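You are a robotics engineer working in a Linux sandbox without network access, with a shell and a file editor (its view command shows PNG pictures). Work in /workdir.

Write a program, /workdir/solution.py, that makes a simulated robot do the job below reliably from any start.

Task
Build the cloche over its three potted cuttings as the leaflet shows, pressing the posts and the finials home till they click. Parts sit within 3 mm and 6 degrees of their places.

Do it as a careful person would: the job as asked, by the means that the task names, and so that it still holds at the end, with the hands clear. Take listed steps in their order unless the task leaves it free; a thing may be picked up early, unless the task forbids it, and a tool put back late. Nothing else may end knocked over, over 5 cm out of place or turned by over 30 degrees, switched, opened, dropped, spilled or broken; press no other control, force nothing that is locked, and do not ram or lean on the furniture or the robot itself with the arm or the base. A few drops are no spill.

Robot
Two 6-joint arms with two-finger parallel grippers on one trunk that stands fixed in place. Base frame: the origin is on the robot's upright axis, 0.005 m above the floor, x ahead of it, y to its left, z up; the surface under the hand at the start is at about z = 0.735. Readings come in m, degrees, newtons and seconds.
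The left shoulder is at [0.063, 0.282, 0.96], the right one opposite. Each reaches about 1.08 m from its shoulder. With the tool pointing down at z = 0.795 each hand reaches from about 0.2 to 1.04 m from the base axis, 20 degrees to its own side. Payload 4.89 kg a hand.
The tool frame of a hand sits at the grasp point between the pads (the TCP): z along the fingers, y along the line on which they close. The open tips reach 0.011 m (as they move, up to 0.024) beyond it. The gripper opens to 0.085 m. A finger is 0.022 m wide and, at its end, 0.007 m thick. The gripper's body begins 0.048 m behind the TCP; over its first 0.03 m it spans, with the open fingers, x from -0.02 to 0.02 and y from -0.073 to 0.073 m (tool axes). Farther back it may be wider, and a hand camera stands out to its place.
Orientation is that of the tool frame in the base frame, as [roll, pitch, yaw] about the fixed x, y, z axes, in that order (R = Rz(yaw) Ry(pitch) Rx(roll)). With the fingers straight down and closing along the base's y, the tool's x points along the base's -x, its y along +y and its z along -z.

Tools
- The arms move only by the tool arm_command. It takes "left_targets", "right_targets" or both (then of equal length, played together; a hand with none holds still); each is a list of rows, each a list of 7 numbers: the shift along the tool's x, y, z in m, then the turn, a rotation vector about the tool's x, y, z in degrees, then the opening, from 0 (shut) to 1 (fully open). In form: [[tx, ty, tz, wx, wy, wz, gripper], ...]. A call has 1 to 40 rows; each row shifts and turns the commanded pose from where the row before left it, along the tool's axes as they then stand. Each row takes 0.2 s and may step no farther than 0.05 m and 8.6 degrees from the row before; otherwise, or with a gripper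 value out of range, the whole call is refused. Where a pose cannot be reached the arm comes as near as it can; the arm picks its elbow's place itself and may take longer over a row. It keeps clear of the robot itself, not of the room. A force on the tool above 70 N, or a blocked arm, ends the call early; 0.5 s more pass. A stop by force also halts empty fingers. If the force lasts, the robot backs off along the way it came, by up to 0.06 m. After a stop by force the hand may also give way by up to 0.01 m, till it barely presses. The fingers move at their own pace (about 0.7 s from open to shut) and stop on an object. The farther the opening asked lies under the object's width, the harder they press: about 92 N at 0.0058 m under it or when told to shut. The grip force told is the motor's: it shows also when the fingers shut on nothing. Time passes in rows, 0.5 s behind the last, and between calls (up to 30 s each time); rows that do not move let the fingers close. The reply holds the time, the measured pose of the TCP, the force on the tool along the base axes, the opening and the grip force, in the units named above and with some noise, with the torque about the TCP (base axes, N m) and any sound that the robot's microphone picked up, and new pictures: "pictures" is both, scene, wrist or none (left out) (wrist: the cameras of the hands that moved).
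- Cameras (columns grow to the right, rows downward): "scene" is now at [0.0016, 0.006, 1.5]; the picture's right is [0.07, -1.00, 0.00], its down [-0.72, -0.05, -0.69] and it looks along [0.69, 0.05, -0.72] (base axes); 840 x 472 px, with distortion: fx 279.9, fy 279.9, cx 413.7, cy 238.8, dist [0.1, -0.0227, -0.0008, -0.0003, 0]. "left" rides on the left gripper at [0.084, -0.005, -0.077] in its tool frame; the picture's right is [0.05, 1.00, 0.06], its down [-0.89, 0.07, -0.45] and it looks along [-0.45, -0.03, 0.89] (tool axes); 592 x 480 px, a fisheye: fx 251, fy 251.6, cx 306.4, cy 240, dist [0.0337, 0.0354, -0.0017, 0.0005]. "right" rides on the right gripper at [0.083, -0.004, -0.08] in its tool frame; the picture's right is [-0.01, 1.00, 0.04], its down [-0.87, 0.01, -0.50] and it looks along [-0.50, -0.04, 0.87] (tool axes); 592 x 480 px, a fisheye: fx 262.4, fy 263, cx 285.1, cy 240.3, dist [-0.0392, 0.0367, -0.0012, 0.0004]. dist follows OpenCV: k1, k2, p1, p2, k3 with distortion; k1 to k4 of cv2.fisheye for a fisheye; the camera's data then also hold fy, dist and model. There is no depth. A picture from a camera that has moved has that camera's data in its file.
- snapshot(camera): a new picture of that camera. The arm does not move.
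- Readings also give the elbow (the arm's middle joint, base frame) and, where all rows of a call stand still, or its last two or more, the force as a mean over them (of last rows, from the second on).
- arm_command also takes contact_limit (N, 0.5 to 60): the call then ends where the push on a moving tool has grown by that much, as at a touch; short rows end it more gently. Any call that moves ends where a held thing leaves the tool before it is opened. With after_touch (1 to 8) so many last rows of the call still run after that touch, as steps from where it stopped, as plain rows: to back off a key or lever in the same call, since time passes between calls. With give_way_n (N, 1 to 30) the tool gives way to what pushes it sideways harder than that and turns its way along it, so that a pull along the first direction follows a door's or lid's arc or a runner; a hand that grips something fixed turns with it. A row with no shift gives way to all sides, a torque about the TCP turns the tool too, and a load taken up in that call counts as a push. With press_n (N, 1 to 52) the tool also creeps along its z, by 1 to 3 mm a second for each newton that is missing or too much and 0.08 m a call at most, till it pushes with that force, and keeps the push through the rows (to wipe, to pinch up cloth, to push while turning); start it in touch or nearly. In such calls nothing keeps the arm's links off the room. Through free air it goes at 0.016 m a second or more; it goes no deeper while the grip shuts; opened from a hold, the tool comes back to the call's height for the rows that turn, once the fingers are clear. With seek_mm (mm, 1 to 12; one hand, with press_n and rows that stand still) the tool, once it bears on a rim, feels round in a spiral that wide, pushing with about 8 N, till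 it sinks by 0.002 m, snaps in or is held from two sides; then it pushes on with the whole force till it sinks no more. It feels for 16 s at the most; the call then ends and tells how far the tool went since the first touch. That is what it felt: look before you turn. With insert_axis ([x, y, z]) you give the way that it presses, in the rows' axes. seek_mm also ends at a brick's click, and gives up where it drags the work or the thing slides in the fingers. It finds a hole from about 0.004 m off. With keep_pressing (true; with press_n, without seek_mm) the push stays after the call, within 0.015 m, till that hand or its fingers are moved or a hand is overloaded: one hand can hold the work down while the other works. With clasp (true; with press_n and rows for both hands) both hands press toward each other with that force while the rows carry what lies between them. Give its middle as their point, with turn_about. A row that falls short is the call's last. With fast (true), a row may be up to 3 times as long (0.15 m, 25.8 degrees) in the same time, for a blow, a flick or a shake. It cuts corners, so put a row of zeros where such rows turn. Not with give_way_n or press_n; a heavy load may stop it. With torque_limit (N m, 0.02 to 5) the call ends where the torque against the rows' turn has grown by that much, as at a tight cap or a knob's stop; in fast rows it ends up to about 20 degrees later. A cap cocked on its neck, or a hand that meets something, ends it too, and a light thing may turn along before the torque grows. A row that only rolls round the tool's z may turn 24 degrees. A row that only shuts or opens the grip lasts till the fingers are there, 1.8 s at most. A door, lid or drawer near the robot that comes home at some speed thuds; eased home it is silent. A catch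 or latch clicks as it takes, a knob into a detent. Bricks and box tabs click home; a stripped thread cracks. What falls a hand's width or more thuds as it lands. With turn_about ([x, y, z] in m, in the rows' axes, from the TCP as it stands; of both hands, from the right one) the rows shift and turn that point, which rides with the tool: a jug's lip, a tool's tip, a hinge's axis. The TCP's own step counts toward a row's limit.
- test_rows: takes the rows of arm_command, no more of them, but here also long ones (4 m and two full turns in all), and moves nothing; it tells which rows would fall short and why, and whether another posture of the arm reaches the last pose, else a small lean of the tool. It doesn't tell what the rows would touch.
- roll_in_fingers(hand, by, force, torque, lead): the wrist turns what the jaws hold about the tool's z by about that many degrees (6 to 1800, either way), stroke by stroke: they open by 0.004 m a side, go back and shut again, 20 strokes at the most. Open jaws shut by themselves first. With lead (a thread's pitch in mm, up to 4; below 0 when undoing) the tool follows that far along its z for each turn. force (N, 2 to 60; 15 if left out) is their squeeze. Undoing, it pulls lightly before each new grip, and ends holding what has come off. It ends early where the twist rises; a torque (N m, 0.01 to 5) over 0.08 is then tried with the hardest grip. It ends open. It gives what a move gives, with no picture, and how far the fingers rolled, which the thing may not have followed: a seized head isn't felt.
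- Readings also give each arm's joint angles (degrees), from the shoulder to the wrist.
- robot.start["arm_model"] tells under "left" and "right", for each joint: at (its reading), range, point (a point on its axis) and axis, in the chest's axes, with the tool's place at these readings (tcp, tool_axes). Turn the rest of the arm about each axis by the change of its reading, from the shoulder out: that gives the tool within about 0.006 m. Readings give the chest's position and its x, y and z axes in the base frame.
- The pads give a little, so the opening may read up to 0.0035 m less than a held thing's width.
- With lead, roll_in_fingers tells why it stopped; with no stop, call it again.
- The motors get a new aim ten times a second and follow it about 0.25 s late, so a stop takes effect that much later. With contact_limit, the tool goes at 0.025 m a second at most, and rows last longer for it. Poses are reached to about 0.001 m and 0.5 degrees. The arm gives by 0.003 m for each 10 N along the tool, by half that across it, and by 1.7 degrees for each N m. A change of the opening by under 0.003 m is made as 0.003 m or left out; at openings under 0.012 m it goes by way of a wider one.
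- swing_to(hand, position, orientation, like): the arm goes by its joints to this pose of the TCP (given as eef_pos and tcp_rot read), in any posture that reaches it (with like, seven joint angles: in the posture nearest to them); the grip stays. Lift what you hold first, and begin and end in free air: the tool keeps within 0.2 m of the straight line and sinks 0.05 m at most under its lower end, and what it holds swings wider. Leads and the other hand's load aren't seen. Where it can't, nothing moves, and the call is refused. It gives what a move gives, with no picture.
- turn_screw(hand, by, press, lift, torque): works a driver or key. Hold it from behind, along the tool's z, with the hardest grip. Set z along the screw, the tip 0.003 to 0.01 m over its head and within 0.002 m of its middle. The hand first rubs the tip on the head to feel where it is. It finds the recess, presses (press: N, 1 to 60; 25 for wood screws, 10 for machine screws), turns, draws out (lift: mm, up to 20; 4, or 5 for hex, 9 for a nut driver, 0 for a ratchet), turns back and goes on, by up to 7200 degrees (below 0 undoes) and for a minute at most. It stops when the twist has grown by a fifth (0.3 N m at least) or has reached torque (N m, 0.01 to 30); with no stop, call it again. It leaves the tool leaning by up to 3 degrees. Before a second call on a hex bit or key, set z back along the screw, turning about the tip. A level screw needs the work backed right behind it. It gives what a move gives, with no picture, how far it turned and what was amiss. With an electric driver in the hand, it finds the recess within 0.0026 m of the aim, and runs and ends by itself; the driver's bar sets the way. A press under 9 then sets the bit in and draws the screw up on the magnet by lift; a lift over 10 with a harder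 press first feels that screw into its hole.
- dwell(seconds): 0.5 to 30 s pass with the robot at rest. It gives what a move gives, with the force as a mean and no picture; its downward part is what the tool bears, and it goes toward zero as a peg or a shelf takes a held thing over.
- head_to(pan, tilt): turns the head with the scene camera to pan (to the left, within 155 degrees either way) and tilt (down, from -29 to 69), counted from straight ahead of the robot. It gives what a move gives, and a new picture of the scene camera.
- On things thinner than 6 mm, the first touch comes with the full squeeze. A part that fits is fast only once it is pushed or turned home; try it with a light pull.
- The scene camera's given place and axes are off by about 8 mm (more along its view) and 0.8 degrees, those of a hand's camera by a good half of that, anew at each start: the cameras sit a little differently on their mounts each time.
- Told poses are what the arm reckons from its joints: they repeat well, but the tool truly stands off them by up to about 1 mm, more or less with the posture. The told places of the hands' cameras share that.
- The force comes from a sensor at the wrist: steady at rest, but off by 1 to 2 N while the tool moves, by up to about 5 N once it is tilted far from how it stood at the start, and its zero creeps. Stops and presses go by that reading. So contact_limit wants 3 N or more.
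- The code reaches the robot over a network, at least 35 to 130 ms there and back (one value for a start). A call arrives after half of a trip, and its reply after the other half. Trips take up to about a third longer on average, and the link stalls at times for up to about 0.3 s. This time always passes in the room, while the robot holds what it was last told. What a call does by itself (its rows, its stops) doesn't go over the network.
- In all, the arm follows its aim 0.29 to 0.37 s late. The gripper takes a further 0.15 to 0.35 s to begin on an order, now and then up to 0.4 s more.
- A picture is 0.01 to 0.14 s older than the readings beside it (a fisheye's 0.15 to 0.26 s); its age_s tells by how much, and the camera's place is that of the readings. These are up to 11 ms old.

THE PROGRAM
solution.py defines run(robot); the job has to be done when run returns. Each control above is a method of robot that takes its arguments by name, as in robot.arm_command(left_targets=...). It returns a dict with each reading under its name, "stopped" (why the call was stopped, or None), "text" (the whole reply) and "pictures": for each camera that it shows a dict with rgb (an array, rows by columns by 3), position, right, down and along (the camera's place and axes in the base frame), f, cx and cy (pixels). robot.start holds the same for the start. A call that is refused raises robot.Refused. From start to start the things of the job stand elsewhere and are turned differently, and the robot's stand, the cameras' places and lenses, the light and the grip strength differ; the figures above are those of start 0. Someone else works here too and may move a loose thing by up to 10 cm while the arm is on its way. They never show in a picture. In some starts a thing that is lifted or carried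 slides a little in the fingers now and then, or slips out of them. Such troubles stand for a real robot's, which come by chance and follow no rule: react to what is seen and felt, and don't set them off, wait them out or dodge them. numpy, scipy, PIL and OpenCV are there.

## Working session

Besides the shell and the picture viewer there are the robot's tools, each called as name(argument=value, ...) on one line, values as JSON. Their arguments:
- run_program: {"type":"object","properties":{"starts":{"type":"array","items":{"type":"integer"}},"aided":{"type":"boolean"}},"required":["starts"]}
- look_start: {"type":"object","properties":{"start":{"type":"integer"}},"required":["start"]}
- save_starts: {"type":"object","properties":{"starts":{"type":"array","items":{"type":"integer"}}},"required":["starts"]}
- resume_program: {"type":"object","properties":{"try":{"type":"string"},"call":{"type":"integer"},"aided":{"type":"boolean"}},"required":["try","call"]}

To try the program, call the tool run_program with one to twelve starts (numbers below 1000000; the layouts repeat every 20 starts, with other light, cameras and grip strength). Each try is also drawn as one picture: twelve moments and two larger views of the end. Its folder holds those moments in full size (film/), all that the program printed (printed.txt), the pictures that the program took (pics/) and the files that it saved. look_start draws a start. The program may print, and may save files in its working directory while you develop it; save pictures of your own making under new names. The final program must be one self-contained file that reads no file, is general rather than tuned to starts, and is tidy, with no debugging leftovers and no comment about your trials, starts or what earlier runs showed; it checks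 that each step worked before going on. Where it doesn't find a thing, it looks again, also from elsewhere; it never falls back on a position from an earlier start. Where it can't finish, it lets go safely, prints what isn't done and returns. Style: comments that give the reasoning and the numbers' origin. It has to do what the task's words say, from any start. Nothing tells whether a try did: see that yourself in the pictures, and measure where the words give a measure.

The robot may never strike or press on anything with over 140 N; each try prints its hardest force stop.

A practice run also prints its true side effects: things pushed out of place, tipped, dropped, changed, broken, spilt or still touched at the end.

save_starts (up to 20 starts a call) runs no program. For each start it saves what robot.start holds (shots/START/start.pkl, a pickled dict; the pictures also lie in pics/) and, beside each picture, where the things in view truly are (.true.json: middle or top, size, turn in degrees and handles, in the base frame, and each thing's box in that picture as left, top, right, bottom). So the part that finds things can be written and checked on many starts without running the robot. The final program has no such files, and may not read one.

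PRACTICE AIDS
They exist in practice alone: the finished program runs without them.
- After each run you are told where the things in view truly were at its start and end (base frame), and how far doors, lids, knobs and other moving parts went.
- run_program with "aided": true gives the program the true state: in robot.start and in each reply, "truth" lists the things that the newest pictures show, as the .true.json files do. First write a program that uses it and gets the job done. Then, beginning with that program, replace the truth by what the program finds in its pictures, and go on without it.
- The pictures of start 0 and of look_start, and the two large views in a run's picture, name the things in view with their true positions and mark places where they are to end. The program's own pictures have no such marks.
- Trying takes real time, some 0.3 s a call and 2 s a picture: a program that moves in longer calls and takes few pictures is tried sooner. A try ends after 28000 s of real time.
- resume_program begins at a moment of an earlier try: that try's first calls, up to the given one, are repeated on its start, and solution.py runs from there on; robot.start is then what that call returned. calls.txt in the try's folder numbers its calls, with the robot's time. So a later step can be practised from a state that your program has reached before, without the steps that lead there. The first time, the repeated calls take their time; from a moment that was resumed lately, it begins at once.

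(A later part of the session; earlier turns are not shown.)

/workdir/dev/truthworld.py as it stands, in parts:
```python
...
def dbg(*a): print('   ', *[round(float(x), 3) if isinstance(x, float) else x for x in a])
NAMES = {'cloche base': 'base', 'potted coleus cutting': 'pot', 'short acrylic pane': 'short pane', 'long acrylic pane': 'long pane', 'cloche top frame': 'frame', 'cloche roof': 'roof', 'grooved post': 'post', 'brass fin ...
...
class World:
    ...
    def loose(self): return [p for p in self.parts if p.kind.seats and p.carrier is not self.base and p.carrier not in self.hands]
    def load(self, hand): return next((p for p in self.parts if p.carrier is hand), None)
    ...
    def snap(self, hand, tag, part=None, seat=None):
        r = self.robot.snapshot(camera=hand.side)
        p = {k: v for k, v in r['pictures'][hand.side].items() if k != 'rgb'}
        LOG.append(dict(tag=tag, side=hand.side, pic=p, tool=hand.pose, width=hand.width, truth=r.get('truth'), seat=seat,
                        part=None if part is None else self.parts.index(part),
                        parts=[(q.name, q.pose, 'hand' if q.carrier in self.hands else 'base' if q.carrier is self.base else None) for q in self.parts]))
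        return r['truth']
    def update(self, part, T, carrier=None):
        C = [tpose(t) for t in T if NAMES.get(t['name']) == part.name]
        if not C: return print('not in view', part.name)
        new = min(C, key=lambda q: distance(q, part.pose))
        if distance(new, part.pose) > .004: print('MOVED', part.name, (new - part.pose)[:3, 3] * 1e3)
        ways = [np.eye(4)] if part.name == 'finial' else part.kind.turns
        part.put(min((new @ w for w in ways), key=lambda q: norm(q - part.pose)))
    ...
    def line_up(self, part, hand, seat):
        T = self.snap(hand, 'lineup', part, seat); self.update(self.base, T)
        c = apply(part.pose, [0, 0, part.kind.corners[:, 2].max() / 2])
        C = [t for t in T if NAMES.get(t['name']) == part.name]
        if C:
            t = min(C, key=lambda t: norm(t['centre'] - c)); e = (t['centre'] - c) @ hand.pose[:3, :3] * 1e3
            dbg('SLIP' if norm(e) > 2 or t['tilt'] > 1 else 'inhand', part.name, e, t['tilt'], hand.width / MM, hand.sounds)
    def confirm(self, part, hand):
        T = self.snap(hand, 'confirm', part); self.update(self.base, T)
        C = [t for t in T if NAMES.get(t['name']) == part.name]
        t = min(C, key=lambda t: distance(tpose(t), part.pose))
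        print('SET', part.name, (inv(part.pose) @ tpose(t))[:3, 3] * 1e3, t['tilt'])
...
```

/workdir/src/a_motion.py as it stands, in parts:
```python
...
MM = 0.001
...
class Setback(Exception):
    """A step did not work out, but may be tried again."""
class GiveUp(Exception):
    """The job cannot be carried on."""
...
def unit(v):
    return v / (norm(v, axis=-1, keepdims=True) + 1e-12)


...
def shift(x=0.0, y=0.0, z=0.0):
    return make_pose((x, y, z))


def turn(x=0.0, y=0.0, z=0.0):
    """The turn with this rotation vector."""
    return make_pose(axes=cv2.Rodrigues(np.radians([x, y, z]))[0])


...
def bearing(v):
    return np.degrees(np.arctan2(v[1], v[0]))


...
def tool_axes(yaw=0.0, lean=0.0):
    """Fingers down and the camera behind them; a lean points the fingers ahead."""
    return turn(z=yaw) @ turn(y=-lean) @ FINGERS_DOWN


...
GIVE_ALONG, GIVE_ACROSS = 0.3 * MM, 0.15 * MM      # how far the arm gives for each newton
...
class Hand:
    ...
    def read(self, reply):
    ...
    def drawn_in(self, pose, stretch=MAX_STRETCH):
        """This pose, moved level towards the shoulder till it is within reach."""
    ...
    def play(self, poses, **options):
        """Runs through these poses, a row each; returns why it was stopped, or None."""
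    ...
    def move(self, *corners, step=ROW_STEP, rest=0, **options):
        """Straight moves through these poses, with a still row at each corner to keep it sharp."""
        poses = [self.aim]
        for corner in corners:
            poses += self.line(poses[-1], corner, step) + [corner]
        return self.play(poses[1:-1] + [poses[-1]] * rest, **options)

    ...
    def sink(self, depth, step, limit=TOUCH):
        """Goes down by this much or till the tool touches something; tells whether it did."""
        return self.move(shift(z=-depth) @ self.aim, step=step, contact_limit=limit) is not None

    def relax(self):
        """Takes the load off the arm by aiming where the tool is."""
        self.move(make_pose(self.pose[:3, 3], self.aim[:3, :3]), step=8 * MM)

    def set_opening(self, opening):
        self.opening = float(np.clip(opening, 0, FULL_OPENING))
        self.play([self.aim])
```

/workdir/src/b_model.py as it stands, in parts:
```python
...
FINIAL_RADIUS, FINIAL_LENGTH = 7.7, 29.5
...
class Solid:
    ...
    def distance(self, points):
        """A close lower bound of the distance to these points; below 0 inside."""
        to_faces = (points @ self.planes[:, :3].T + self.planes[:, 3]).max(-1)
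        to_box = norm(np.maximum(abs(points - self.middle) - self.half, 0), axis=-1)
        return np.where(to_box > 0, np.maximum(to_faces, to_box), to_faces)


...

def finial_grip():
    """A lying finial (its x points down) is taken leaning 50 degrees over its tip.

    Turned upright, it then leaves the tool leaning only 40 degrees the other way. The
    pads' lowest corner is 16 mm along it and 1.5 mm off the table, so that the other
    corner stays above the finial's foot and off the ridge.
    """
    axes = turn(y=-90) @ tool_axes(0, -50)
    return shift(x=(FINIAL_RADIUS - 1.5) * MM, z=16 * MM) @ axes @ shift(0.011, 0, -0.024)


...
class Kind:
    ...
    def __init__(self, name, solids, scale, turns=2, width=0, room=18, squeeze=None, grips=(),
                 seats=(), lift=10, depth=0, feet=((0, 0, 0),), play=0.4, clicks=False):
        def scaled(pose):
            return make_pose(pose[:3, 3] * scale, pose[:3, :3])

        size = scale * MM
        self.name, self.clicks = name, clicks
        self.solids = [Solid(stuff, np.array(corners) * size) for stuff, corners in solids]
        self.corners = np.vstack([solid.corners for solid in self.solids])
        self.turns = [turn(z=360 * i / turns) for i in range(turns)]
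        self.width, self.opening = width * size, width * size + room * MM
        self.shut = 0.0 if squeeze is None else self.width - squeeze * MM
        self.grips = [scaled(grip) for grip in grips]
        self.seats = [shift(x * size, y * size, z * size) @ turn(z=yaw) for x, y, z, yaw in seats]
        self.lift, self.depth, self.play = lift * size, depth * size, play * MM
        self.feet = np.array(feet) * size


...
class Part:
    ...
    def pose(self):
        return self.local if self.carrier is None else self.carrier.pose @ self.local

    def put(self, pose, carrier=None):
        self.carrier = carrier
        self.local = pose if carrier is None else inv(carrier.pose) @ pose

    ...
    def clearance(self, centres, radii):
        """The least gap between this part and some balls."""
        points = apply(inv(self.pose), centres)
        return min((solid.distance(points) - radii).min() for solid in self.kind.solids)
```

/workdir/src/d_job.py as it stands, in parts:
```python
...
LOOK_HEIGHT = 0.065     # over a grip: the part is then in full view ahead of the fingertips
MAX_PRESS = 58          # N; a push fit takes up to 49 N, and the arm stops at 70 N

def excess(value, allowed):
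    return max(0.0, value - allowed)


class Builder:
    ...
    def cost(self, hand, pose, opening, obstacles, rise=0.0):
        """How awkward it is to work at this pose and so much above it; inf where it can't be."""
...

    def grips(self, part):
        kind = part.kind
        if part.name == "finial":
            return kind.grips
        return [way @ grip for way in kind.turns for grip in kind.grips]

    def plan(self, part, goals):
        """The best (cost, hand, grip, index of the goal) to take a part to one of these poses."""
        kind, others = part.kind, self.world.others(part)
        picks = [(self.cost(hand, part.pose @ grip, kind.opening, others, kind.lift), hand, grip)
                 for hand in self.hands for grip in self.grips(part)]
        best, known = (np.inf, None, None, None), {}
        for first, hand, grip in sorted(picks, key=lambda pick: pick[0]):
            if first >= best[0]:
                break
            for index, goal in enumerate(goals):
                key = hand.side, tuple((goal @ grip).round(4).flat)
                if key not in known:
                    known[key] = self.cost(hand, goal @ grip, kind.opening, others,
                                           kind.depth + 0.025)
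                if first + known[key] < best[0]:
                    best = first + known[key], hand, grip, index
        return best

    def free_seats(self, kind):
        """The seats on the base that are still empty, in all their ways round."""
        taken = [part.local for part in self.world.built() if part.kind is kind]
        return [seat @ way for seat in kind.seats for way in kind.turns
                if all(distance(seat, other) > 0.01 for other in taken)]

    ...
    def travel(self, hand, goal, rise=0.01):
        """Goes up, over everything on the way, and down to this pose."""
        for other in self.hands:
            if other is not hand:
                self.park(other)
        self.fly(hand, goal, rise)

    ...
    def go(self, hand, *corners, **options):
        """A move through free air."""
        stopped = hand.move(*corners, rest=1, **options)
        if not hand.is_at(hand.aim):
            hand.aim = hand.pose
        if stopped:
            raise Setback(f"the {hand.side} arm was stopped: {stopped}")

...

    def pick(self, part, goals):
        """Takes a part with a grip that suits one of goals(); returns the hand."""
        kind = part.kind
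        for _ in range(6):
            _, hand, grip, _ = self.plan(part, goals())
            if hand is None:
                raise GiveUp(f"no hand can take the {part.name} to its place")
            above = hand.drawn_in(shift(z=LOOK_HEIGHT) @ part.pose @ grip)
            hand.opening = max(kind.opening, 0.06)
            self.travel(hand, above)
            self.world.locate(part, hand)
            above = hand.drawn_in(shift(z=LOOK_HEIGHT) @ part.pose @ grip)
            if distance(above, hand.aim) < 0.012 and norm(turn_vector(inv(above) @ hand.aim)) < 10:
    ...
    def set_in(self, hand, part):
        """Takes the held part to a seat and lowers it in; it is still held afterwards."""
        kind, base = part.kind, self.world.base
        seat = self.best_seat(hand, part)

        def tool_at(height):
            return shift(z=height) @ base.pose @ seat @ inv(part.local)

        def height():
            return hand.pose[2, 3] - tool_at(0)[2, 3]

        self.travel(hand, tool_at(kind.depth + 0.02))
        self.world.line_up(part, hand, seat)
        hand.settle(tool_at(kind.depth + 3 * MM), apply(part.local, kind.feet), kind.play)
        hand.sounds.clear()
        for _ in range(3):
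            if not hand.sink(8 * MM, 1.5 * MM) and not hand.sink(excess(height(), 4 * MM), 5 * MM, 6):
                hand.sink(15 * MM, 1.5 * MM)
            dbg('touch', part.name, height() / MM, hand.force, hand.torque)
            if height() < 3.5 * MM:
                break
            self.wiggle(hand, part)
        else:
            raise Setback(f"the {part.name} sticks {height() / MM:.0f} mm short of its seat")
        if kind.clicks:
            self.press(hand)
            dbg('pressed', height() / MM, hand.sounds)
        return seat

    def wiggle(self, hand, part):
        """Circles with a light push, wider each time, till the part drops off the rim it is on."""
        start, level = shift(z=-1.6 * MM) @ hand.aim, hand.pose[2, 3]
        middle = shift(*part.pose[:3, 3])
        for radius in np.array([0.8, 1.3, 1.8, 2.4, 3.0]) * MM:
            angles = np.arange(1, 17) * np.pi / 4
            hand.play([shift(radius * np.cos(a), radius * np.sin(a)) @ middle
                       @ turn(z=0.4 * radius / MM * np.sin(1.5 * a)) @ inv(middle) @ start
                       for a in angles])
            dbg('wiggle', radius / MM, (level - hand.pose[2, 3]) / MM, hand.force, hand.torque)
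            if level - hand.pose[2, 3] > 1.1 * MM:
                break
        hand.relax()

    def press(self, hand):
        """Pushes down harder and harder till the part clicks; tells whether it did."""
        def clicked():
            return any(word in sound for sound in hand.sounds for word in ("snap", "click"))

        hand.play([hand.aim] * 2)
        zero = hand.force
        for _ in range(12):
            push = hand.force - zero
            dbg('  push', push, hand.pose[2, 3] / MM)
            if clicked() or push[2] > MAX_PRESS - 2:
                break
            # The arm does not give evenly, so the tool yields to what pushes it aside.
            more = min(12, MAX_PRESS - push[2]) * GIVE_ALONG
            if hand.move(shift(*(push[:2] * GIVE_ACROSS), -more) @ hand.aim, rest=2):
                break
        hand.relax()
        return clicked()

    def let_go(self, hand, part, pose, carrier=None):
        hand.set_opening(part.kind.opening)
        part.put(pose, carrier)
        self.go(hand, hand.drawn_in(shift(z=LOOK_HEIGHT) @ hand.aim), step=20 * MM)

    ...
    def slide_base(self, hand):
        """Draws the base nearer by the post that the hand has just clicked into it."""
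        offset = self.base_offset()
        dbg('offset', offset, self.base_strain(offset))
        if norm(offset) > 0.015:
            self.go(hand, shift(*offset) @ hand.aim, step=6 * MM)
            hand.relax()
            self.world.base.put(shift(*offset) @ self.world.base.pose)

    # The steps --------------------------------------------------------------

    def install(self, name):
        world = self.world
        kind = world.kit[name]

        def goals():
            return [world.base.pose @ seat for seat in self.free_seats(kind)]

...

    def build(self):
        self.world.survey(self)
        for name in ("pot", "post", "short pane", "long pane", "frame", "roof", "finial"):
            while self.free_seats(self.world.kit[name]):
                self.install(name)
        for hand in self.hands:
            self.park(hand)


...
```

```bash
cd /workdir && cat runs/010_start0/printed.txt | cut -c1-160 | head -190; ls runs/010_start0/pics | grep png | wc -l
```

```text
    grip pot left 38.7 [ 0.52  0.03 15.28] 0.1
    inhand pot [ 0.89  0.59 -0.06] 0 38.7 []
    touch pot -0.239 [-0.4  0.6  1.4] [-0.09 -0.08  0.01]
SET pot [ 0.16  0.23 -0.84] 0
    grip pot right 39.6 [  0.79  -0.28 -37.82] 0.283
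    inhand pot [-1.48 -1.18 -0.16] 0 39.6 []
    touch pot 12.86 [ 0.2  0.1 -0.1] [-0.02  0.04  0.  ]
    wiggle 0.8 0.9 [-0.6  0.1  0.1] [-0.03 -0.09 -0.01]
    wiggle 1.3 1.6 [-0.5  0.1  0.7] [-0.03 -0.02  0.01]
    touch pot 1.06 [-0.3  0.3  1.3] [-0.03 -0.01  0.  ]
SET pot [-0.22  1.12 -0.84] 0
    grip pot left 38.7 [  0.8    0.15 -22.72] 0.224
    inhand pot [0.35 0.71 0.94] 0 38.7 []
    touch pot -0.238 [-0.2  0.3  1.1] [-0.07 -0.05  0.01]
SET pot [-0.24  0.97 -0.84] 0
    grip post left 18.7 [  0.46  -0.05 -65.03] 0.141
    inhand post [-0.11  0.08  0.13] 0 18.7 []
    touch post 1.694 [-0.5  0.3  1.5] [-0.05 -0.02  0.01]
      push [0. 0. 0.] 854.1
      push [-0.91  0.14  5.58] 854.0
      push [-2.33  0.41 13.65] 853.9
      push [-3.66  0.59 19.83] 853.8
      push [-3.24 -0.66 25.27] 852.9
    pressed 0.494 ['snap']
    offset [-0.04 -0.02] 0.779
MOVED base [5. 1. 0.]
SET post [ 0.12  0.05 -0.41] 0
    grip post left 18.5 [  0.47   0.22 -55.99] 0.224
    inhand post [ 0.22  0.51 -0.28] 0 18.5 ['snap']
    touch post 1.694 [-0.1  0.3  0.9] [-0.06 -0.05  0.01]
      push [0. 0. 0.] 854.5
      push [-0.9   0.32  6.18] 854.4
      push [-1.6   0.91 14.81] 854.3
      push [-1.97  0.75 21.32] 854.2
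      push [-3.65  0.85 29.92] 853.9
      push [-2.66  0.99 34.95] 853.1
    pressed 0.394 ['snap']
    offset [-0.01  0.  ] 0.776
SET post [-0.16 -0.26 -0.41] 0
    grip post left 18.7 [ 0.46 -0.12 77.15] 0.141
    inhand post [-1.16 -0.16  0.42] 0 18.7 ['snap']
    touch post 11.994 [-0.6  0.1 -0.4] [-0.04  0.04  0.01]
    wiggle 0.8 1.2 [-2.8  1.1  0.5] [-0.03  0.21  0.  ]
    touch post 1.394 [0.  0.4 1.6] [-0.07  0.01  0.01]
      push [0. 0. 0.] 854.3
      push [-0.68  0.24  5.14] 854.3
      push [-1.83  0.74 12.54] 854.2
      push [-2.73  1.12 18.11] 854.2
      push [-3.91  1.68 25.29] 854.1
      push [-3.8   1.09 31.87] 854.1
      push [-4.39  1.16 37.38] 854.0
      push [-3.28  1.32 42.45] 853.0
    pressed 0.094 ['snap']
    offset [-0.01  0.  ] 0.776
SET post [ 0.26 -0.16 -0.41] 0
    grip post left 18.7 [  0.46  -0.07 -46.89] 0.1
    inhand post [ 0.2  -0.32  0.22] 0 18.7 ['snap']
    touch post 1.194 [0.  0.  1.1] [-0.01 -0.07  0.01]
      push [0. 0. 0.] 854.4
      push [-0.85  0.5   5.5 ] 854.3
      push [-2.06  1.38 13.19] 854.2
      push [-2.1   1.95 19.17] 854.1
      push [-2.36  1.2  25.1 ] 853.1
    pressed -0.006 ['snap']
    offset [-0.01  0.  ] 0.776
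SET post [-0.34 -0.84 -0.41] 0
    grip short pane left 3.5 [  0.55   0.14 -45.73] 0.2
    inhand short pane [ 0.48  0.6  -0.64] 0 3.5 ['snap']
    touch short pane -0.601 [ 0.1 -0.1  1.7] [-0.01 -0.03  0.01]
SET short pane [ 0.23 -0.6  -0.3 ] 0
    grip short pane left 3.5 [  0.58   0.13 -48.04] 0.2
    inhand short pane [ 0.12 -0.04 -0.24] 0 3.5 []
    touch short pane -0.399 [-0.5  0.6  1.6] [-0.11 -0.06  0.  ]
SET short pane [-0.23  0.6  -0.3 ] 0
    grip long pane left 3.5 [  0.64  -0.26 -52.06] 0.316
    inhand long pane [ 0.58  0.43 -0.54] 0 3.5 []
    touch long pane -0.301 [-0.3  0.1  2.1] [ 0.11 -0.01  0.01]
SET long pane [-0.47  0.47 -0.3 ] 0
    grip long pane left 3.5 [  0.61   0.06 -50.03] 0.1
    inhand long pane [ 0.51 -0.09 -0.54] 0 3.5 []
    touch long pane -0.699 [-0.4  0.   1.1] [ 0.03 -0.06  0.02]
SET long pane [-1.44  0.12 -0.3 ] 0
    grip frame right 20.5 [ 0.63  0.16 77.52] 0.316
    SLIP frame [ 2.56 -0.13  0.66] 0 20.5 []
    touch frame 11.099 [-1.1  0.8  1.2] [0.02 0.01 0.03]
    wiggle 0.8 0.7 [-3.3  2.5  0.6] [ 0.01 -0.05  0.  ]
    wiggle 1.3 0.9 [-4.3  2.4  2.2] [0.   0.01 0.06]
    wiggle 1.8 0.1 [-6.6  1.3  3.6] [-0.05 -0.2  -0.08]
    wiggle 2.4 0.0 [-6.3  1.8  3.6] [-0.06 -0.12 -0.1 ]
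    wiggle 3.0 -0.4 [-7.5  0.8  4. ] [ 0.05 -0.06 -0.07]
    touch frame 10.799 [-1.7  0.3 -0.2] [ 0.03 -0.08  0.04]
    wiggle 0.8 0.4 [-7.1  0.9  3.5] [ 0.07 -0.14 -0.03]
    wiggle 1.3 0.3 [-8.3  0.8  2.5] [ 0.03 -0.17  0.05]
    wiggle 1.8 0.6 [-8.5  1.3  2.1] [ 0.08  0.01 -0.01]
    wiggle 2.4 0.3 [-8.9 -0.4  2.7] [ 0.06  0.   -0.05]
    wiggle 3.0 -0.5 [-7.  -1.5  4.4] [0.01 0.02 0.04]
    touch frame 11.599 [-0.8  0.   0.9] [-0.03 -0.03 -0.07]
    wiggle 0.8 1.0 [-6.5 -1.5  4.4] [ 0.01 -0.03  0.24]
    wiggle 1.3 1.1 [-9.1 -1.5  3.4] [ 0.13 -0.01  0.12]
    wiggle 1.8 1.2 [-8.4 -1.2  2.7] [0.19 0.   0.1 ]
Traceback (most recent call last):
  File "solution.py", line 779, in run
    try: Builder(robot).build()
         ~~~~~~~~~~~~~~~~~~~~^^
  File "solution.py", line 695, in build
    self.install(name)
    ~~~~~~~~~~~~^^^^^^
  File "solution.py", line 685, in install
    seat = self.set_in(hand, part)
  File "solution.py", line 590, in set_in
    raise Setback(f"the {part.name} sticks {height() / MM:.0f} mm short of its seat")
<run_path>.Setback: the frame sticks 11 mm short of its seat
                                                                                                                                                                
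70
```

View /workdir/runs/010_start0/film.png

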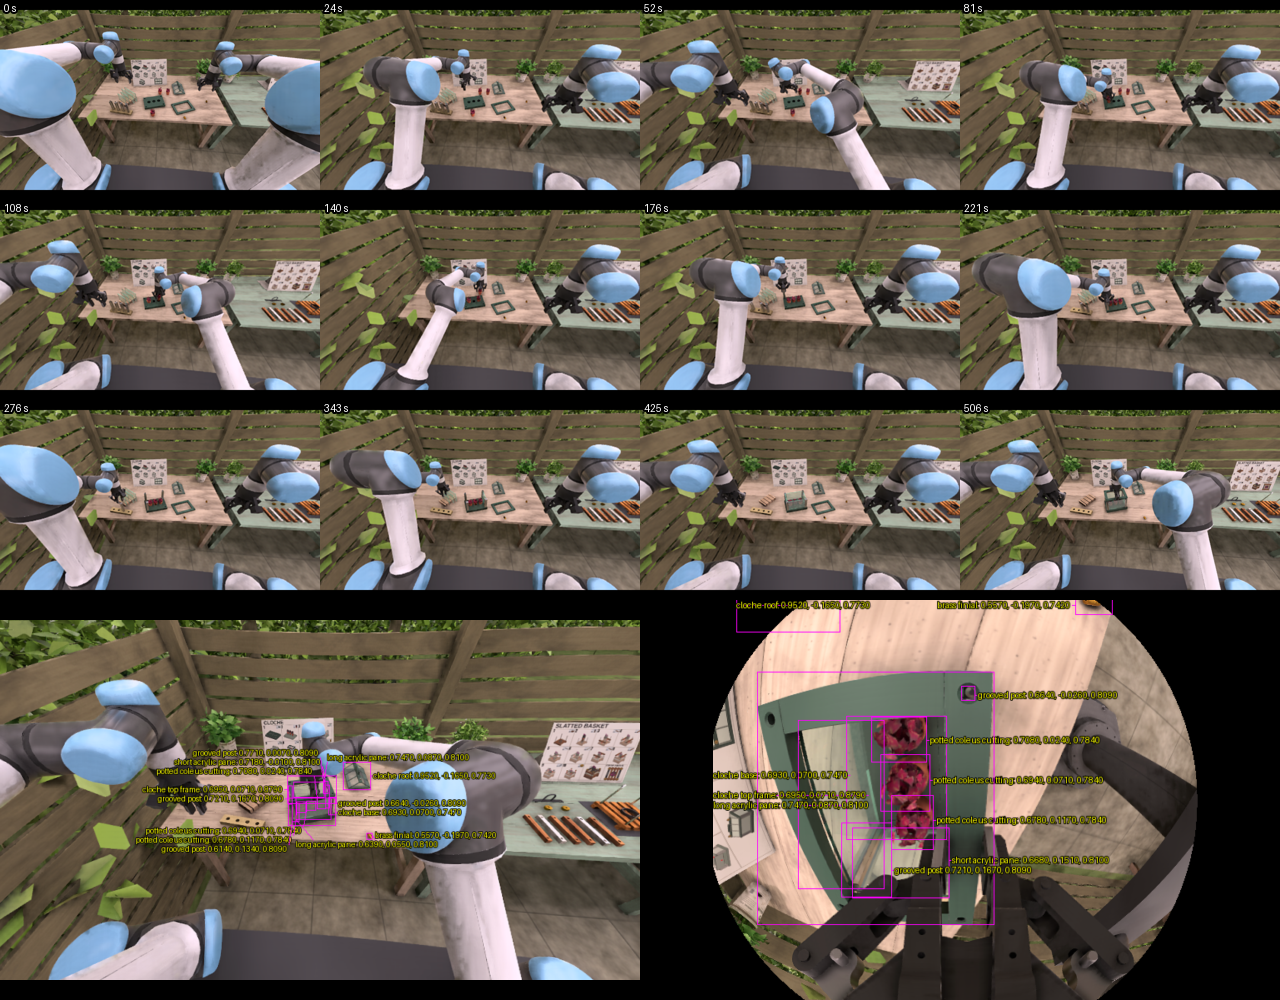

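```bash
cd /workdir && python - <<'EOF'
s=open('src/d_job.py').read()
a=s.index("        hand.sounds.clear()\n        for _ in range(3):")
b=s.index("    def press(self, hand):")
new='''        hand.sounds.clear()
        if not self.lower(hand, part, height):
            raise Setback(f"the {part.name} sticks {height() / MM:.0f} mm short of its seat")
        if kind.clicks:
            self.press(hand)
            dbg('pressed', height() / MM, hand.sounds)
        return seat

    def lower(self, hand, part, height):
        """Lowers the held part by feel till height() is used up; tells whether it got there.

        A push from the side means that it has found the opening, and the tool yields.
        Without one it stands on a rim, and the tool circles, wider each time.
        """
        hand.tare()
        radii = [3.0 * MM, 2.4 * MM, 1.8 * MM, 1.3 * MM, 0.8 * MM]
        for _ in range(12):
            if not hand.sink(8 * MM, 1.5 * MM) and not hand.sink(excess(height(), 4 * MM), 5 * MM, 6):
                hand.sink(15 * MM, 1.5 * MM)
            dbg('touch', part.name, height() / MM)
            if height() < 3 * MM:
                return True
            level, middle = hand.aim, part.pose[:3, 3]
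            bearing_down = shift(z=-2 * MM) @ level
            hand.move(bearing_down, rest=2)
            before = height()
            dbg('  bear', before / MM, hand.push(), hand.twist(middle))
            if norm(hand.push()[:2]) < SIDE_PUSH:
                if not radii:
                    break
                radius = radii.pop()
                circles = [shift(*middle + radius * np.array([np.cos(a), np.sin(a), 0]))
                           @ turn(z=0.4 * radius / MM * np.sin(1.5 * a)) @ shift(*-middle)
                           @ bearing_down for a in np.arange(1, 17) * np.pi / 4]
                hand.play(circles + circles[-1:] * 2)
                dbg('  wiggle', radius / MM, height() / MM, hand.push(), hand.twist(middle))
                if before - height() < 0.8 * MM and norm(hand.push()[:2]) < 2 * SIDE_PUSH:
                    hand.move(shift(z=MM) @ level)
                    continue
            push, twist = hand.push()[:2], hand.twist(middle)
            aside = push * GIVE_ACROSS + unit(push) * 0.5 * MM * (norm(push) > 1.5)
            yaw = np.clip(3 * twist, -0.5, 0.5) * (abs(twist) > 0.12)
            hand.move(shift(*aside, 2 * MM) @ shift(*middle) @ turn(z=yaw) @ shift(*-middle) @ hand.aim)
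        hand.relax()
        return False

'''
s=s[:a]+new+s[b:]
s=s.replace('''        hand.play([hand.aim] * 2)
        zero = hand.force
        for _ in range(12):
            push = hand.force - zero
''','''        for _ in range(14):
            push = hand.push()
''')
s=s.replace("MAX_PRESS = 58 ","SIDE_PUSH = 2.5         # N; more than friction gives under a light touch\nMAX_PRESS = 58 ")
s=s.replace("            dbg('  push', push, hand.pose[2, 3] / MM)\n","")
s=s.replace("        hand.relax()\n        return clicked()","        dbg('  push', push, hand.width / MM)\n        hand.relax()\n        return clicked()")
open('src/d_job.py','w').write(s)
s=open('src/a_motion.py').read()
s=s.replace('''    def relax(self):''','''    def tare(self):
        """Takes the sensor's zero, in free air and with whatever the hand holds."""
        self.play([self.aim] * 3)
        self.zero = self.force, self.torque

    def push(self):
        return self.force - self.zero[0]

    def twist(self, point):
        """The torque on the tool about the upright through this point."""
        return (self.torque - self.zero[1] + np.cross(self.pose[:3, 3] - point, self.push()))[2]

    def relax(self):''')
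open('src/a_motion.py','w').write(s)
EOF
cat > mk.sh <<'EOF'
#!/bin/bash
cd /workdir
if [ "$1" = truth ]; then cat src/a_motion.py src/b_model.py src/d_job.py dev/truthworld.py > solution.py; fi
python -m py_compile solution.py && wc -l solution.py
EOF
chmod +x mk.sh; ./mk.sh truth; cat dev/mont.py; python - <<'EOF'
import pickle
L=pickle.load(open('/workdir/runs/010_start0/log.pkl','rb'))
import glob
P=sorted(glob.glob('/workdir/runs/010_start0/pics/*.png'))
print(len(L),len(P))
for l,p in zip(L,P[3:]): print(p.split('/')[-1],l['tag'],l['side'],None if l['part'] is None else l['parts'][l['part']][0],end=' | ')
EOF
```

```text
810 solution.py
import sys
from PIL import Image
def mont(out,files,cols=3,scale=1.0,crop=None):
    ims=[Image.open(f).convert('RGB') for f in files]
    if crop: ims=[i.crop(crop) for i in ims]
    w,h=int(ims[0].width*scale),int(ims[0].height*scale)
    W=Image.new('RGB',(w*cols,h*((len(ims)+cols-1)//cols)))
    for i,im in enumerate(ims): W.paste(im.resize((w,h),Image.LANCZOS),((i%cols)*w,(i//cols)*h))
    W.save(out)
if __name__=='__main__':
    a=sys.argv; crop=None if a[4]=='-' else tuple(map(int,a[4].split(',')))
    mont(a[1],a[5:],int(a[2]),float(a[3]),crop)
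67 70
003_left.png survey left None | 006_left.png survey left None | 008_left.png survey left None | 010_left.png survey left None | 013_left.png cal left None | 015_left.png cal left None | 018_left.png cal left None | 020_left.png cal left None | 023_left.png cal left None | 025_left.png cal left None | 029_right.png survey right None | 031_right.png survey right None | 034_right.png survey right None | 036_right.png survey right None | 038_right.png cal right None | 041_right.png cal right None | 043_right.png cal right None | 046_right.png cal right None | 048_right.png cal right None | 050_right.png cal right None | 054_left.png locate left pot | 059_left.png grip left pot | 063_left.png lineup left pot | 072_left.png confirm left pot | 076_right.png locate right pot | 081_right.png grip right pot | 084_right.png lineup right pot | 098_right.png confirm right pot | 102_left.png locate left pot | 107_left.png grip left pot | 110_left.png lineup left pot | 119_left.png confirm left pot | 121_left.png locate left post | 126_left.png grip left post | 129_left.png lineup left post | 147_left.png confirm left post | 150_left.png locate left post | 154_left.png grip left post | 158_left.png lineup left post | 173_left.png confirm left post | 175_left.png locate left post | 180_left.png grip left post | 183_left.png lineup left post | 204_left.png confirm left post | 206_left.png locate left post | 211_left.png grip left post | 214_left.png lineup left post | 228_left.png confirm left post | 230_left.png locate left short pane | 235_left.png grip left short pane | 238_left.png lineup left short pane | 250_left.png confirm left short pane | 252_left.png locate left short pane | 257_left.png grip left short pane | 260_left.png lineup left short pane | 269_left.png confirm left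 short pane | 271_left.png locate left long pane | 275_left.png grip left long pane | 278_left.png lineup left long pane | 286_left.png confirm left long pane | 288_left.png locate left long pane | 293_left.png grip left long pane | 296_left.png lineup left long pane | 303_left.png confirm left long pane | 307_right.png locate right frame | 311_right.png grip right frame | 314_right.png lineup right frame | 
```

run_program(starts=[1], aided=true)

```text
start 1: the program ran to its end; ended at 352 s after 228 calls; force stops 0; side effects: cl post is still touched; picture: runs/011_start1/film.png
truly, at the start (base frame, m): cloche base middle [0.64, 0.061, 0.742], turned -74.0 degrees; potted coleus cutting middle [0.509, 0.057, 0.771], turned 30.0 degrees; potted coleus cutting middle [0.832, 0.034, 0.771], turned 126.0 degrees; potted coleus cutting middle [0.688, -0.358, 0.771], turned -86.0 degrees; short acrylic pane middle [0.602, 0.304, 0.787], turned -76.0 degrees; short acrylic pane middle [0.634, 0.312, 0.787], turned 104.0 degrees; long acrylic pane middle [0.666, 0.32, 0.787], turned 104.0 degrees; long acrylic pane middle [0.699, 0.328, 0.787], turned 104.0 degrees; cloche top frame middle [0.581, -0.207, 0.737], turned -102.0 degrees; cloche roof middle [0.792, -0.191, 0.768], turned -173.0 degrees; grooved post middle [0.519, 0.365, 0.8], turned -102.0 degrees; grooved post middle [0.516, 0.319, 0.8], turned 134.0 degrees; grooved post middle [0.513, 0.273, 0.8], turned -68.0 degrees; grooved post middle [0.51, 0.227, 0.8], turned -151.0 degrees; brass finial middle [0.579, -0.37, 0.738], turned 144.0 degrees; brass finial middle [0.529, -0.045, 0.738], turned -60.0 degrees
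truly, at the end (base frame, m): cloche base middle [0.645, 0.055, 0.742], turned -74.0 degrees; potted coleus cutting middle [0.633, 0.1, 0.779], turned -14.0 degrees; potted coleus cutting middle [0.645, 0.055, 0.779], turned 109.0 degrees; potted coleus cutting middle [0.659, 0.009, 0.779], turned -31.0 degrees; short acrylic pane middle [0.602, 0.304, 0.787], turned -76.0 degrees; short acrylic pane middle [0.634, 0.312, 0.787], turned 104.0 degrees; long acrylic pane middle [0.666, 0.32, 0.787], turned 104.0 degrees; long acrylic pane middle [0.699, 0.328, 0.787], turned 104.0 degrees; cloche top frame middle [0.581, -0.207, 0.737], turned -102.0 degrees; cloche roof middle [0.792, -0.191, 0.768], turned -173.0 degrees; grooved post middle [0.675, 0.15, 0.803], turned -164.0 degrees; grooved post middle [0.569, 0.119, 0.803], turned 106.0 degrees; grooved post middle [0.722, -0.01, 0.803], turned -164.0 degrees; grooved post middle [0.615, -0.041, 0.803], turned -164.0 degrees; brass finial middle [0.579, -0.37, 0.738], turned 144.0 degrees; brass finial middle [0.529, -0.045, 0.738], turned -60.0 degrees
7 ] 0.094
    touch post 18.677
      bear 18.677 [ 1.11 -2.12 -4.66] 0.021
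      wiggle 2.4 18.677 [-2.63 -3.91 -3.48] 0.109
    touch post 18.677
      bear 18.677 [ 1.56 -2.4  -4.43] 0.002
    touch post 18.677
      bear 18.677 [ 1.5  -2.29 -4.56] -0.008
    touch post 18.677
      bear 18.677 [-1.33  0.76 -3.63] 0.079
      wiggle 3.0 18.777 [-2.43 -5.14 -3.69] 0.133
    touch post 18.777
      bear 18.777 [ 1.31 -4.93 -4.61] -0.006
    touch post 18.577
      bear 18.577 [ 0.81 -1.98 -4.49] 0.062
Traceback (most recent call last):
  File "solution.py", line 807, in run
    try: Builder(robot).build()
         ~~~~~~~~~~~~~~~~~~~~^^
  File "solution.py", line 723, in build
    self.install(name)
    ~~~~~~~~~~~~^^^^^^
  File "solution.py", line 713, in install
    seat = self.set_in(hand, part)
  File "solution.py", line 596, in set_in
    raise Setback(f"the {part.name} sticks {height() / MM:.0f} mm short of its seat")
<run_path>.Setback: the post sticks 19 mm short of its seat
```

```bash
cd /workdir && cat runs/011_start1/printed.txt | cut -c1-160 | head -90; sed -n '150,200p' runs/011_start1/calls.txt | cut -c1-170
```

```text
    grip pot left 39.2 [  0.49   0.03 -55.51] 0.141
    inhand pot [-0.75  0.33  0.17] 0 39.2 []
    touch pot -0.37
SET pot [ 1.02  0.52 -0.77] 0
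    grip pot right 38.4 [ 0.54 -0.06 19.22] 0.141
    SLIP pot [-2.21 -0.1   0.89] 2 38.4 []
    touch pot 0.232
SET pot [ 0.41  1.08 -0.77] 0
    grip pot left 39.2 [ 0.77 -0.13 21.38] 0.141
    SLIP pot [0.88 0.12 0.28] 2 38.9 []
    touch pot -0.071
SET pot [ 0.    0.   -0.77] 0
    grip post left 18.5 [  0.39   0.02 -67.86] 0.316
    inhand post [-0.78 -0.04 -0.04] 1 18.5 []
    touch post 1.676
      push [-3.5   2.66 20.27] 18.5
    pressed 0.376 ['snap']
    offset [0. 0.] 0.735
SET post [-0.34  0.65 -0.32] 0
    grip post right 18.5 [  0.74   0.09 -64.56] 0.1
    inhand post [ 0.08 -0.33  0.36] 0 18.5 []
    touch post 1.677
      push [-2.11 -1.34 31.46] 18.5
    pressed -0.023 ['snap']
    offset [0. 0.] 0.735
SET post [-0.45  0.28 -0.32] 0
    grip post left 18.5 [  0.39  -0.13 -39.72] 0.2
    inhand post [ 0.02 -0.3   0.46] 0 18.5 ['snap']
    touch post 1.977
      push [-4.54  0.48 31.35] 18.5
    pressed 0.877 ['snap']
    offset [0. 0.] 0.735
SET post [ 0.28  0.45 -0.32] 0
    grip post left 18.5 [  0.41   0.06 -36.44] 0.1
    SLIP post [ 0.4   0.91 18.96] 1 18.5 ['snap']
    touch post 18.677
      bear 18.677 [ 0.74  0.15 -4.06] 0.02
      wiggle 0.8 18.677 [-1.01 -1.83 -3.55] -0.011
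    touch post 18.677
      bear 18.677 [ 1.56 -2.72 -4.47] -0.069
    touch post 18.777
      bear 18.777 [-0.98  0.57 -3.77] -0.06
      wiggle 1.3 18.677 [-1.62 -1.21 -3.6 ] 0.258
    touch post 18.677
      bear 18.677 [ 1.19 -2.64 -4.59] 0.262
    touch post 18.677
      bear 18.677 [ 1.28 -2.56 -4.61] 0.042
    touch post 18.677
      bear 18.677 [ 0.88  0.41 -4.22] 0.07
      wiggle 1.8 18.677 [-2.78 -3.22 -3.7 ] 0.094
    touch post 18.677
      bear 18.677 [ 1.11 -2.12 -4.66] 0.021
      wiggle 2.4 18.677 [-2.63 -3.91 -3.48] 0.109
    touch post 18.677
      bear 18.677 [ 1.56 -2.4  -4.43] 0.002
    touch post 18.677
      bear 18.677 [ 1.5  -2.29 -4.56] -0.008
    touch post 18.677
      bear 18.677 [-1.33  0.76 -3.63] 0.079
      wiggle 3.0 18.777 [-2.43 -5.14 -3.69] 0.133
    touch post 18.777
      bear 18.777 [ 1.31 -4.93 -4.61] -0.006
    touch post 18.577
      bear 18.577 [ 0.81 -1.98 -4.49] 0.062
Traceback (most recent call last):
  File "solution.py", line 807, in run
    try: Builder(robot).build()
         ~~~~~~~~~~~~~~~~~~~~^^
  File "solution.py", line 723, in build
    self.install(name)
    ~~~~~~~~~~~~^^^^^^
  File "solution.py", line 713, in install
    seat = self.set_in(hand, part)
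  File "solution.py", line 596, in set_in
    raise Setback(f"the {part.name} sticks {height() / MM:.0f} mm short of its seat")
<run_path>.Setback: the post sticks 19 mm short of its seat
                                                                                                                                                                
150 237.5 s arm_command
151 241.2 s arm_command
152 241.3 s snapshot
153 242.2 s arm_command
154 243.5 s arm_command
155 244.8 s arm_command
156 246.2 s arm_command
157 248.1 s arm_command
158 249.2 s arm_command
159 250.7 s arm_command
160 252.0 s arm_command
161 253.3 s arm_command
162 254.7 s arm_command
163 256.0 s arm_command
164 257.1 s arm_command
165 258.7 s arm_command
166 260.4 s arm_command
167 260.4 s snapshot
168 262.8 s arm_command
169 262.9 s snapshot
170 264.4 s arm_command
171 267.1 s arm_command
172 268.6 s arm_command
173 268.7 s snapshot
174 270.0 s arm_command
175 274.1 s arm_command
176 274.2 s snapshot
177 275.1 s arm_command
178 276.4 s arm_command
179 277.7 s arm_command
180 279.0 s arm_command
181 280.4 s arm_command
182 281.8 s arm_command
183 283.1 s arm_command
184 284.4 s arm_command
185 285.7 s arm_command
186 287.0 s arm_command
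187 288.4 s arm_command
188 289.6 s arm_command
189 290.9 s arm_command
190 295.2 s arm_command
191 296.1 s arm_command
192 297.5 s arm_command
193 298.8 s arm_command
194 299.8 s arm_command
195 301.1 s arm_command
196 302.4 s arm_command
197 306.7 s arm_command
198 307.6 s arm_command
199 309.0 s arm_command
200 310.3 s arm_command
```

```bash
cd /workdir && P=runs/011_start1/pics; python dev/mont.py /tmp/m.png 2 1.3 - $P/169_left.png $P/173_left.png $P/176_left.png $P/152_left.png
```

```text
Traceback (most recent call last):
  File "/workdir/dev/mont.py", line 12, in <module>
    mont(a[1],a[5:],int(a[2]),float(a[3]),crop)
    ~~~~^^^^^^^^^^^^^^^^^^^^^^^^^^^^^^^^^^^^^^^
  File "/workdir/dev/mont.py", line 4, in mont
    ims=[Image.open(f).convert('RGB') for f in files]
         ~~~~~~~~~~^^^
FileNotFoundError: [Errno 2] No such file or directory: 'runs/011_start1/pics/169_left.png'
```

View /tmp/m.png

```text
The path /tmp/m.png does not exist. Please provide a valid path.
```

```bash
cd /workdir && P=runs/011_start1/pics; ls $P/*.png | tail -5; python dev/mont.py /tmp/m.png 2 1.3 - $(ls $P/*.png | tail -3) $(ls $P/*.png | tail -5 | head -1)
```

```text
runs/011_start1/pics/181_left.png
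runs/011_start1/pics/198_left.png
runs/011_start1/pics/200_left.png
runs/011_start1/pics/204_left.png
runs/011_start1/pics/208_left.png
```

View /tmp/m.png

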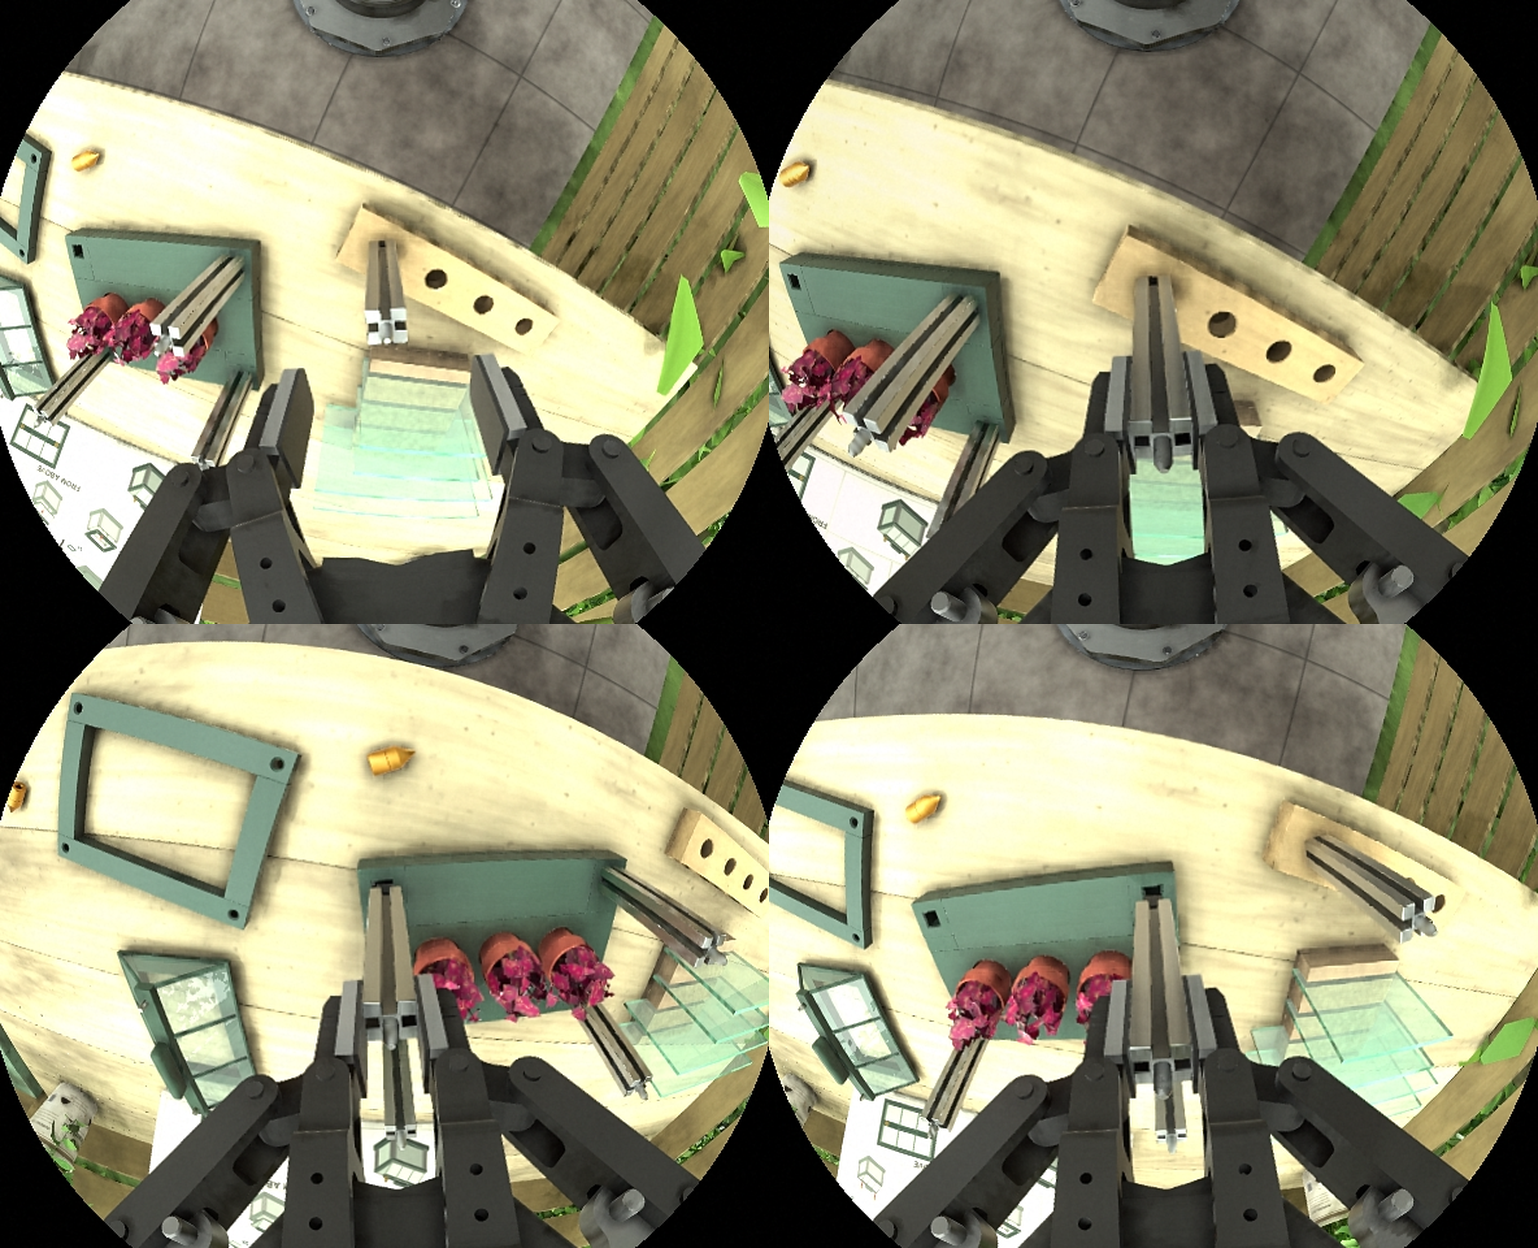

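```bash
cd /workdir && python - <<'EOF'
s=open('src/d_job.py').read()
s=s.replace('''    def grips(self, part):
        kind = part.kind
        if part.name == "finial":
            return kind.grips
        return [way @ grip for way in kind.turns for grip in kind.grips]

    def plan(self, part, goals):''','''    def plan(self, part, goals, grips=None):''')
s=s.replace("for grip in self.grips(part)]","for grip in grips or kind.grips]")
s=s.replace("def pick(self, part, goals):","def pick(self, part, goals, grips=None):").replace("_, hand, grip, _ = self.plan(part, goals())","_, hand, grip, _ = self.plan(part, goals(), grips)")
a=s.index("    # The steps ---")
b=s.index("    def build(self):")
s=s[:a]+'''    def lay_handy(self, finial, goals):
        """Takes a finial from straight above and lays it so that a hand can lean over it."""
        kind, others = finial.kind, self.world.others(finial)
        grip, place = kind.grips[0], finial.pose[:3, 3]
        onward = [min(self.cost(hand, goal @ grip, kind.opening, others, 0.04) for goal in goals)
                  for hand in self.hands]
        spots = [shift(x, y, place[2]) @ turn(z=heading) @ turn(y=90)
                 for x, y in [place[:2], *self.world.free_places(finial, 0.06)]
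                 for heading in range(0, 360, 30)]
        spots.sort(key=lambda spot: distance(spot, finial.pose) / 0.3 + min(
            self.cost(hand, spot @ grip, kind.opening, others, LOOK_HEIGHT) + more
            for hand, more in zip(self.hands, onward)))
        grips = [finial_grip(yaw, 0, 22) for yaw in (0, 180)]
        hand = self.pick(finial, lambda: spots[:8], grips)
        spot = min(spots[:8], key=lambda spot: self.cost(hand, spot @ inv(finial.local),
                                                         kind.opening, others))
        dbg('lay at', spot[:3, 3], bearing(spot[:3, 2]))
        self.travel(hand, shift(z=0.025) @ spot @ inv(finial.local))
        hand.sink(0.03, 2 * MM)
        hand.relax()
        self.let_go(hand, finial, spot)

    # The steps --------------------------------------------------------------

    def install(self, name):
        world = self.world
        kind = world.kit[name]

        def goals():
            return [world.base.pose @ seat for seat in self.free_seats(kind)]

        part = min((p for p in world.loose() if p.kind is kind),
                   key=lambda p: self.plan(p, goals())[0])
        if name == "finial":
            dbg('finial cost', self.plan(part, goals())[0])
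            if self.plan(part, goals())[0] > AWKWARD:
                self.lay_handy(part, goals())
        hand = self.pick(part, goals)
        seat = self.set_in(hand, part)
        if name == "post":
            self.slide_base(hand)
        self.let_go(hand, part, world.base.pose @ seat, world.base)
        world.confirm(part, hand)

    def recover(self):
        for hand in self.hands:
            part = self.world.load(hand)
            if part is not None:
                hand.play([hand.aim] * 3)
                dbg('recover', hand.width / MM, hand.sounds)
                self.world.lost(part, hand)
                hand.set_opening(part.kind.opening)
            self.go(hand, hand.drawn_in(shift(z=0.05) @ hand.aim))

'''+s[b:]
s=s.replace('''            while self.free_seats(self.world.kit[name]):
                self.install(name)
''','''            setbacks = 0
            while self.free_seats(self.world.kit[name]):
                try:
                    self.install(name)
                except Setback as setback:
                    print(f"Setback: {setback}.")
                    setbacks += 1
                    if setbacks > 3:
                        raise GiveUp(setback)
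                    self.recover()
''')
s=s.replace("SIDE_PUSH = 2.5 ","AWKWARD = 15            # cost; a finial's two leaning poses come to 10 at their best\nSIDE_PUSH = 2.5 ")
open('src/d_job.py','w').write(s)

s=open('src/b_model.py').read()
s=s.replace("def finial_grip():","def finial_grip(yaw=0, lean=50, corner=16):")
s=s.replace('''    axes = turn(y=-90) @ tool_axes(0, -50)
    return shift(x=(FINIAL_RADIUS - 1.5) * MM, z=16 * MM) @ axes @ shift(0.011, 0, -0.024)''','''    axes = turn(y=-90) @ tool_axes(0, -lean)
    return (shift(x=(FINIAL_RADIUS - 1.5) * MM, z=corner * MM) @ axes @ shift(0.011, 0, -0.024)
            @ turn(z=yaw))''')
s=s.replace('''        self.grips = [scaled(grip) for grip in grips]
''','''        self.grips = [way @ scaled(grip) for way in self.turns[:1 if name == "finial" else None]
                      for grip in grips]
''')
open('src/b_model.py','w').write(s)

s=open('dev/truthworld.py').read()
s=s.replace('''            dbg('SLIP' if norm(e) > 2 or t['tilt'] > 1 else 'inhand', part.name, e, t['tilt'], hand.width / MM, hand.sounds)
''','''            dy = (t['yaw'] - bearing(part.pose[:3, 0]) + 45) % 90 - 45
            dbg('SLIP' if norm(e) > 2.6 or t['tilt'] > 2 else 'inhand', part.name, e, t['tilt'], round(dy, 1), hand.width / MM)
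            if norm(e) > 1.2: part.put(shift(*(t['centre'] - c)) @ part.pose, hand)
''')
s=s.replace('''    def confirm(self''','''    def free_places(self, part, gap):
        P = [np.array([x, y, self.table + .01]) for x in np.arange(.5, .8, .05) for y in np.arange(-.4, .41, .05)]
        return [p[:2] for p in P if all(o.clearance(p[None], 0) > gap for o in self.others(part))]
    def lost(self, part, hand):
        T = self.snap(hand, 'lost', part)
        print('LOST', part.name, 'believed', part.pose[:3, 3] * 1e3, 'table', self.table, [(t['centre'], t['tilt'], t['yaw']) for t in T if NAMES.get(t['name']) == part.name])
        self.update(part, T); part.put(part.pose)
        if part.name != 'finial' and part.pose[2, 2] < .9 or hand.width > part.kind.width - 2.5 * MM: raise GiveUp('lost')
    def confirm(self''')
open('dev/truthworld.py','w').write(s)
EOF
./mk.sh truth
```

```text
861 solution.py
```

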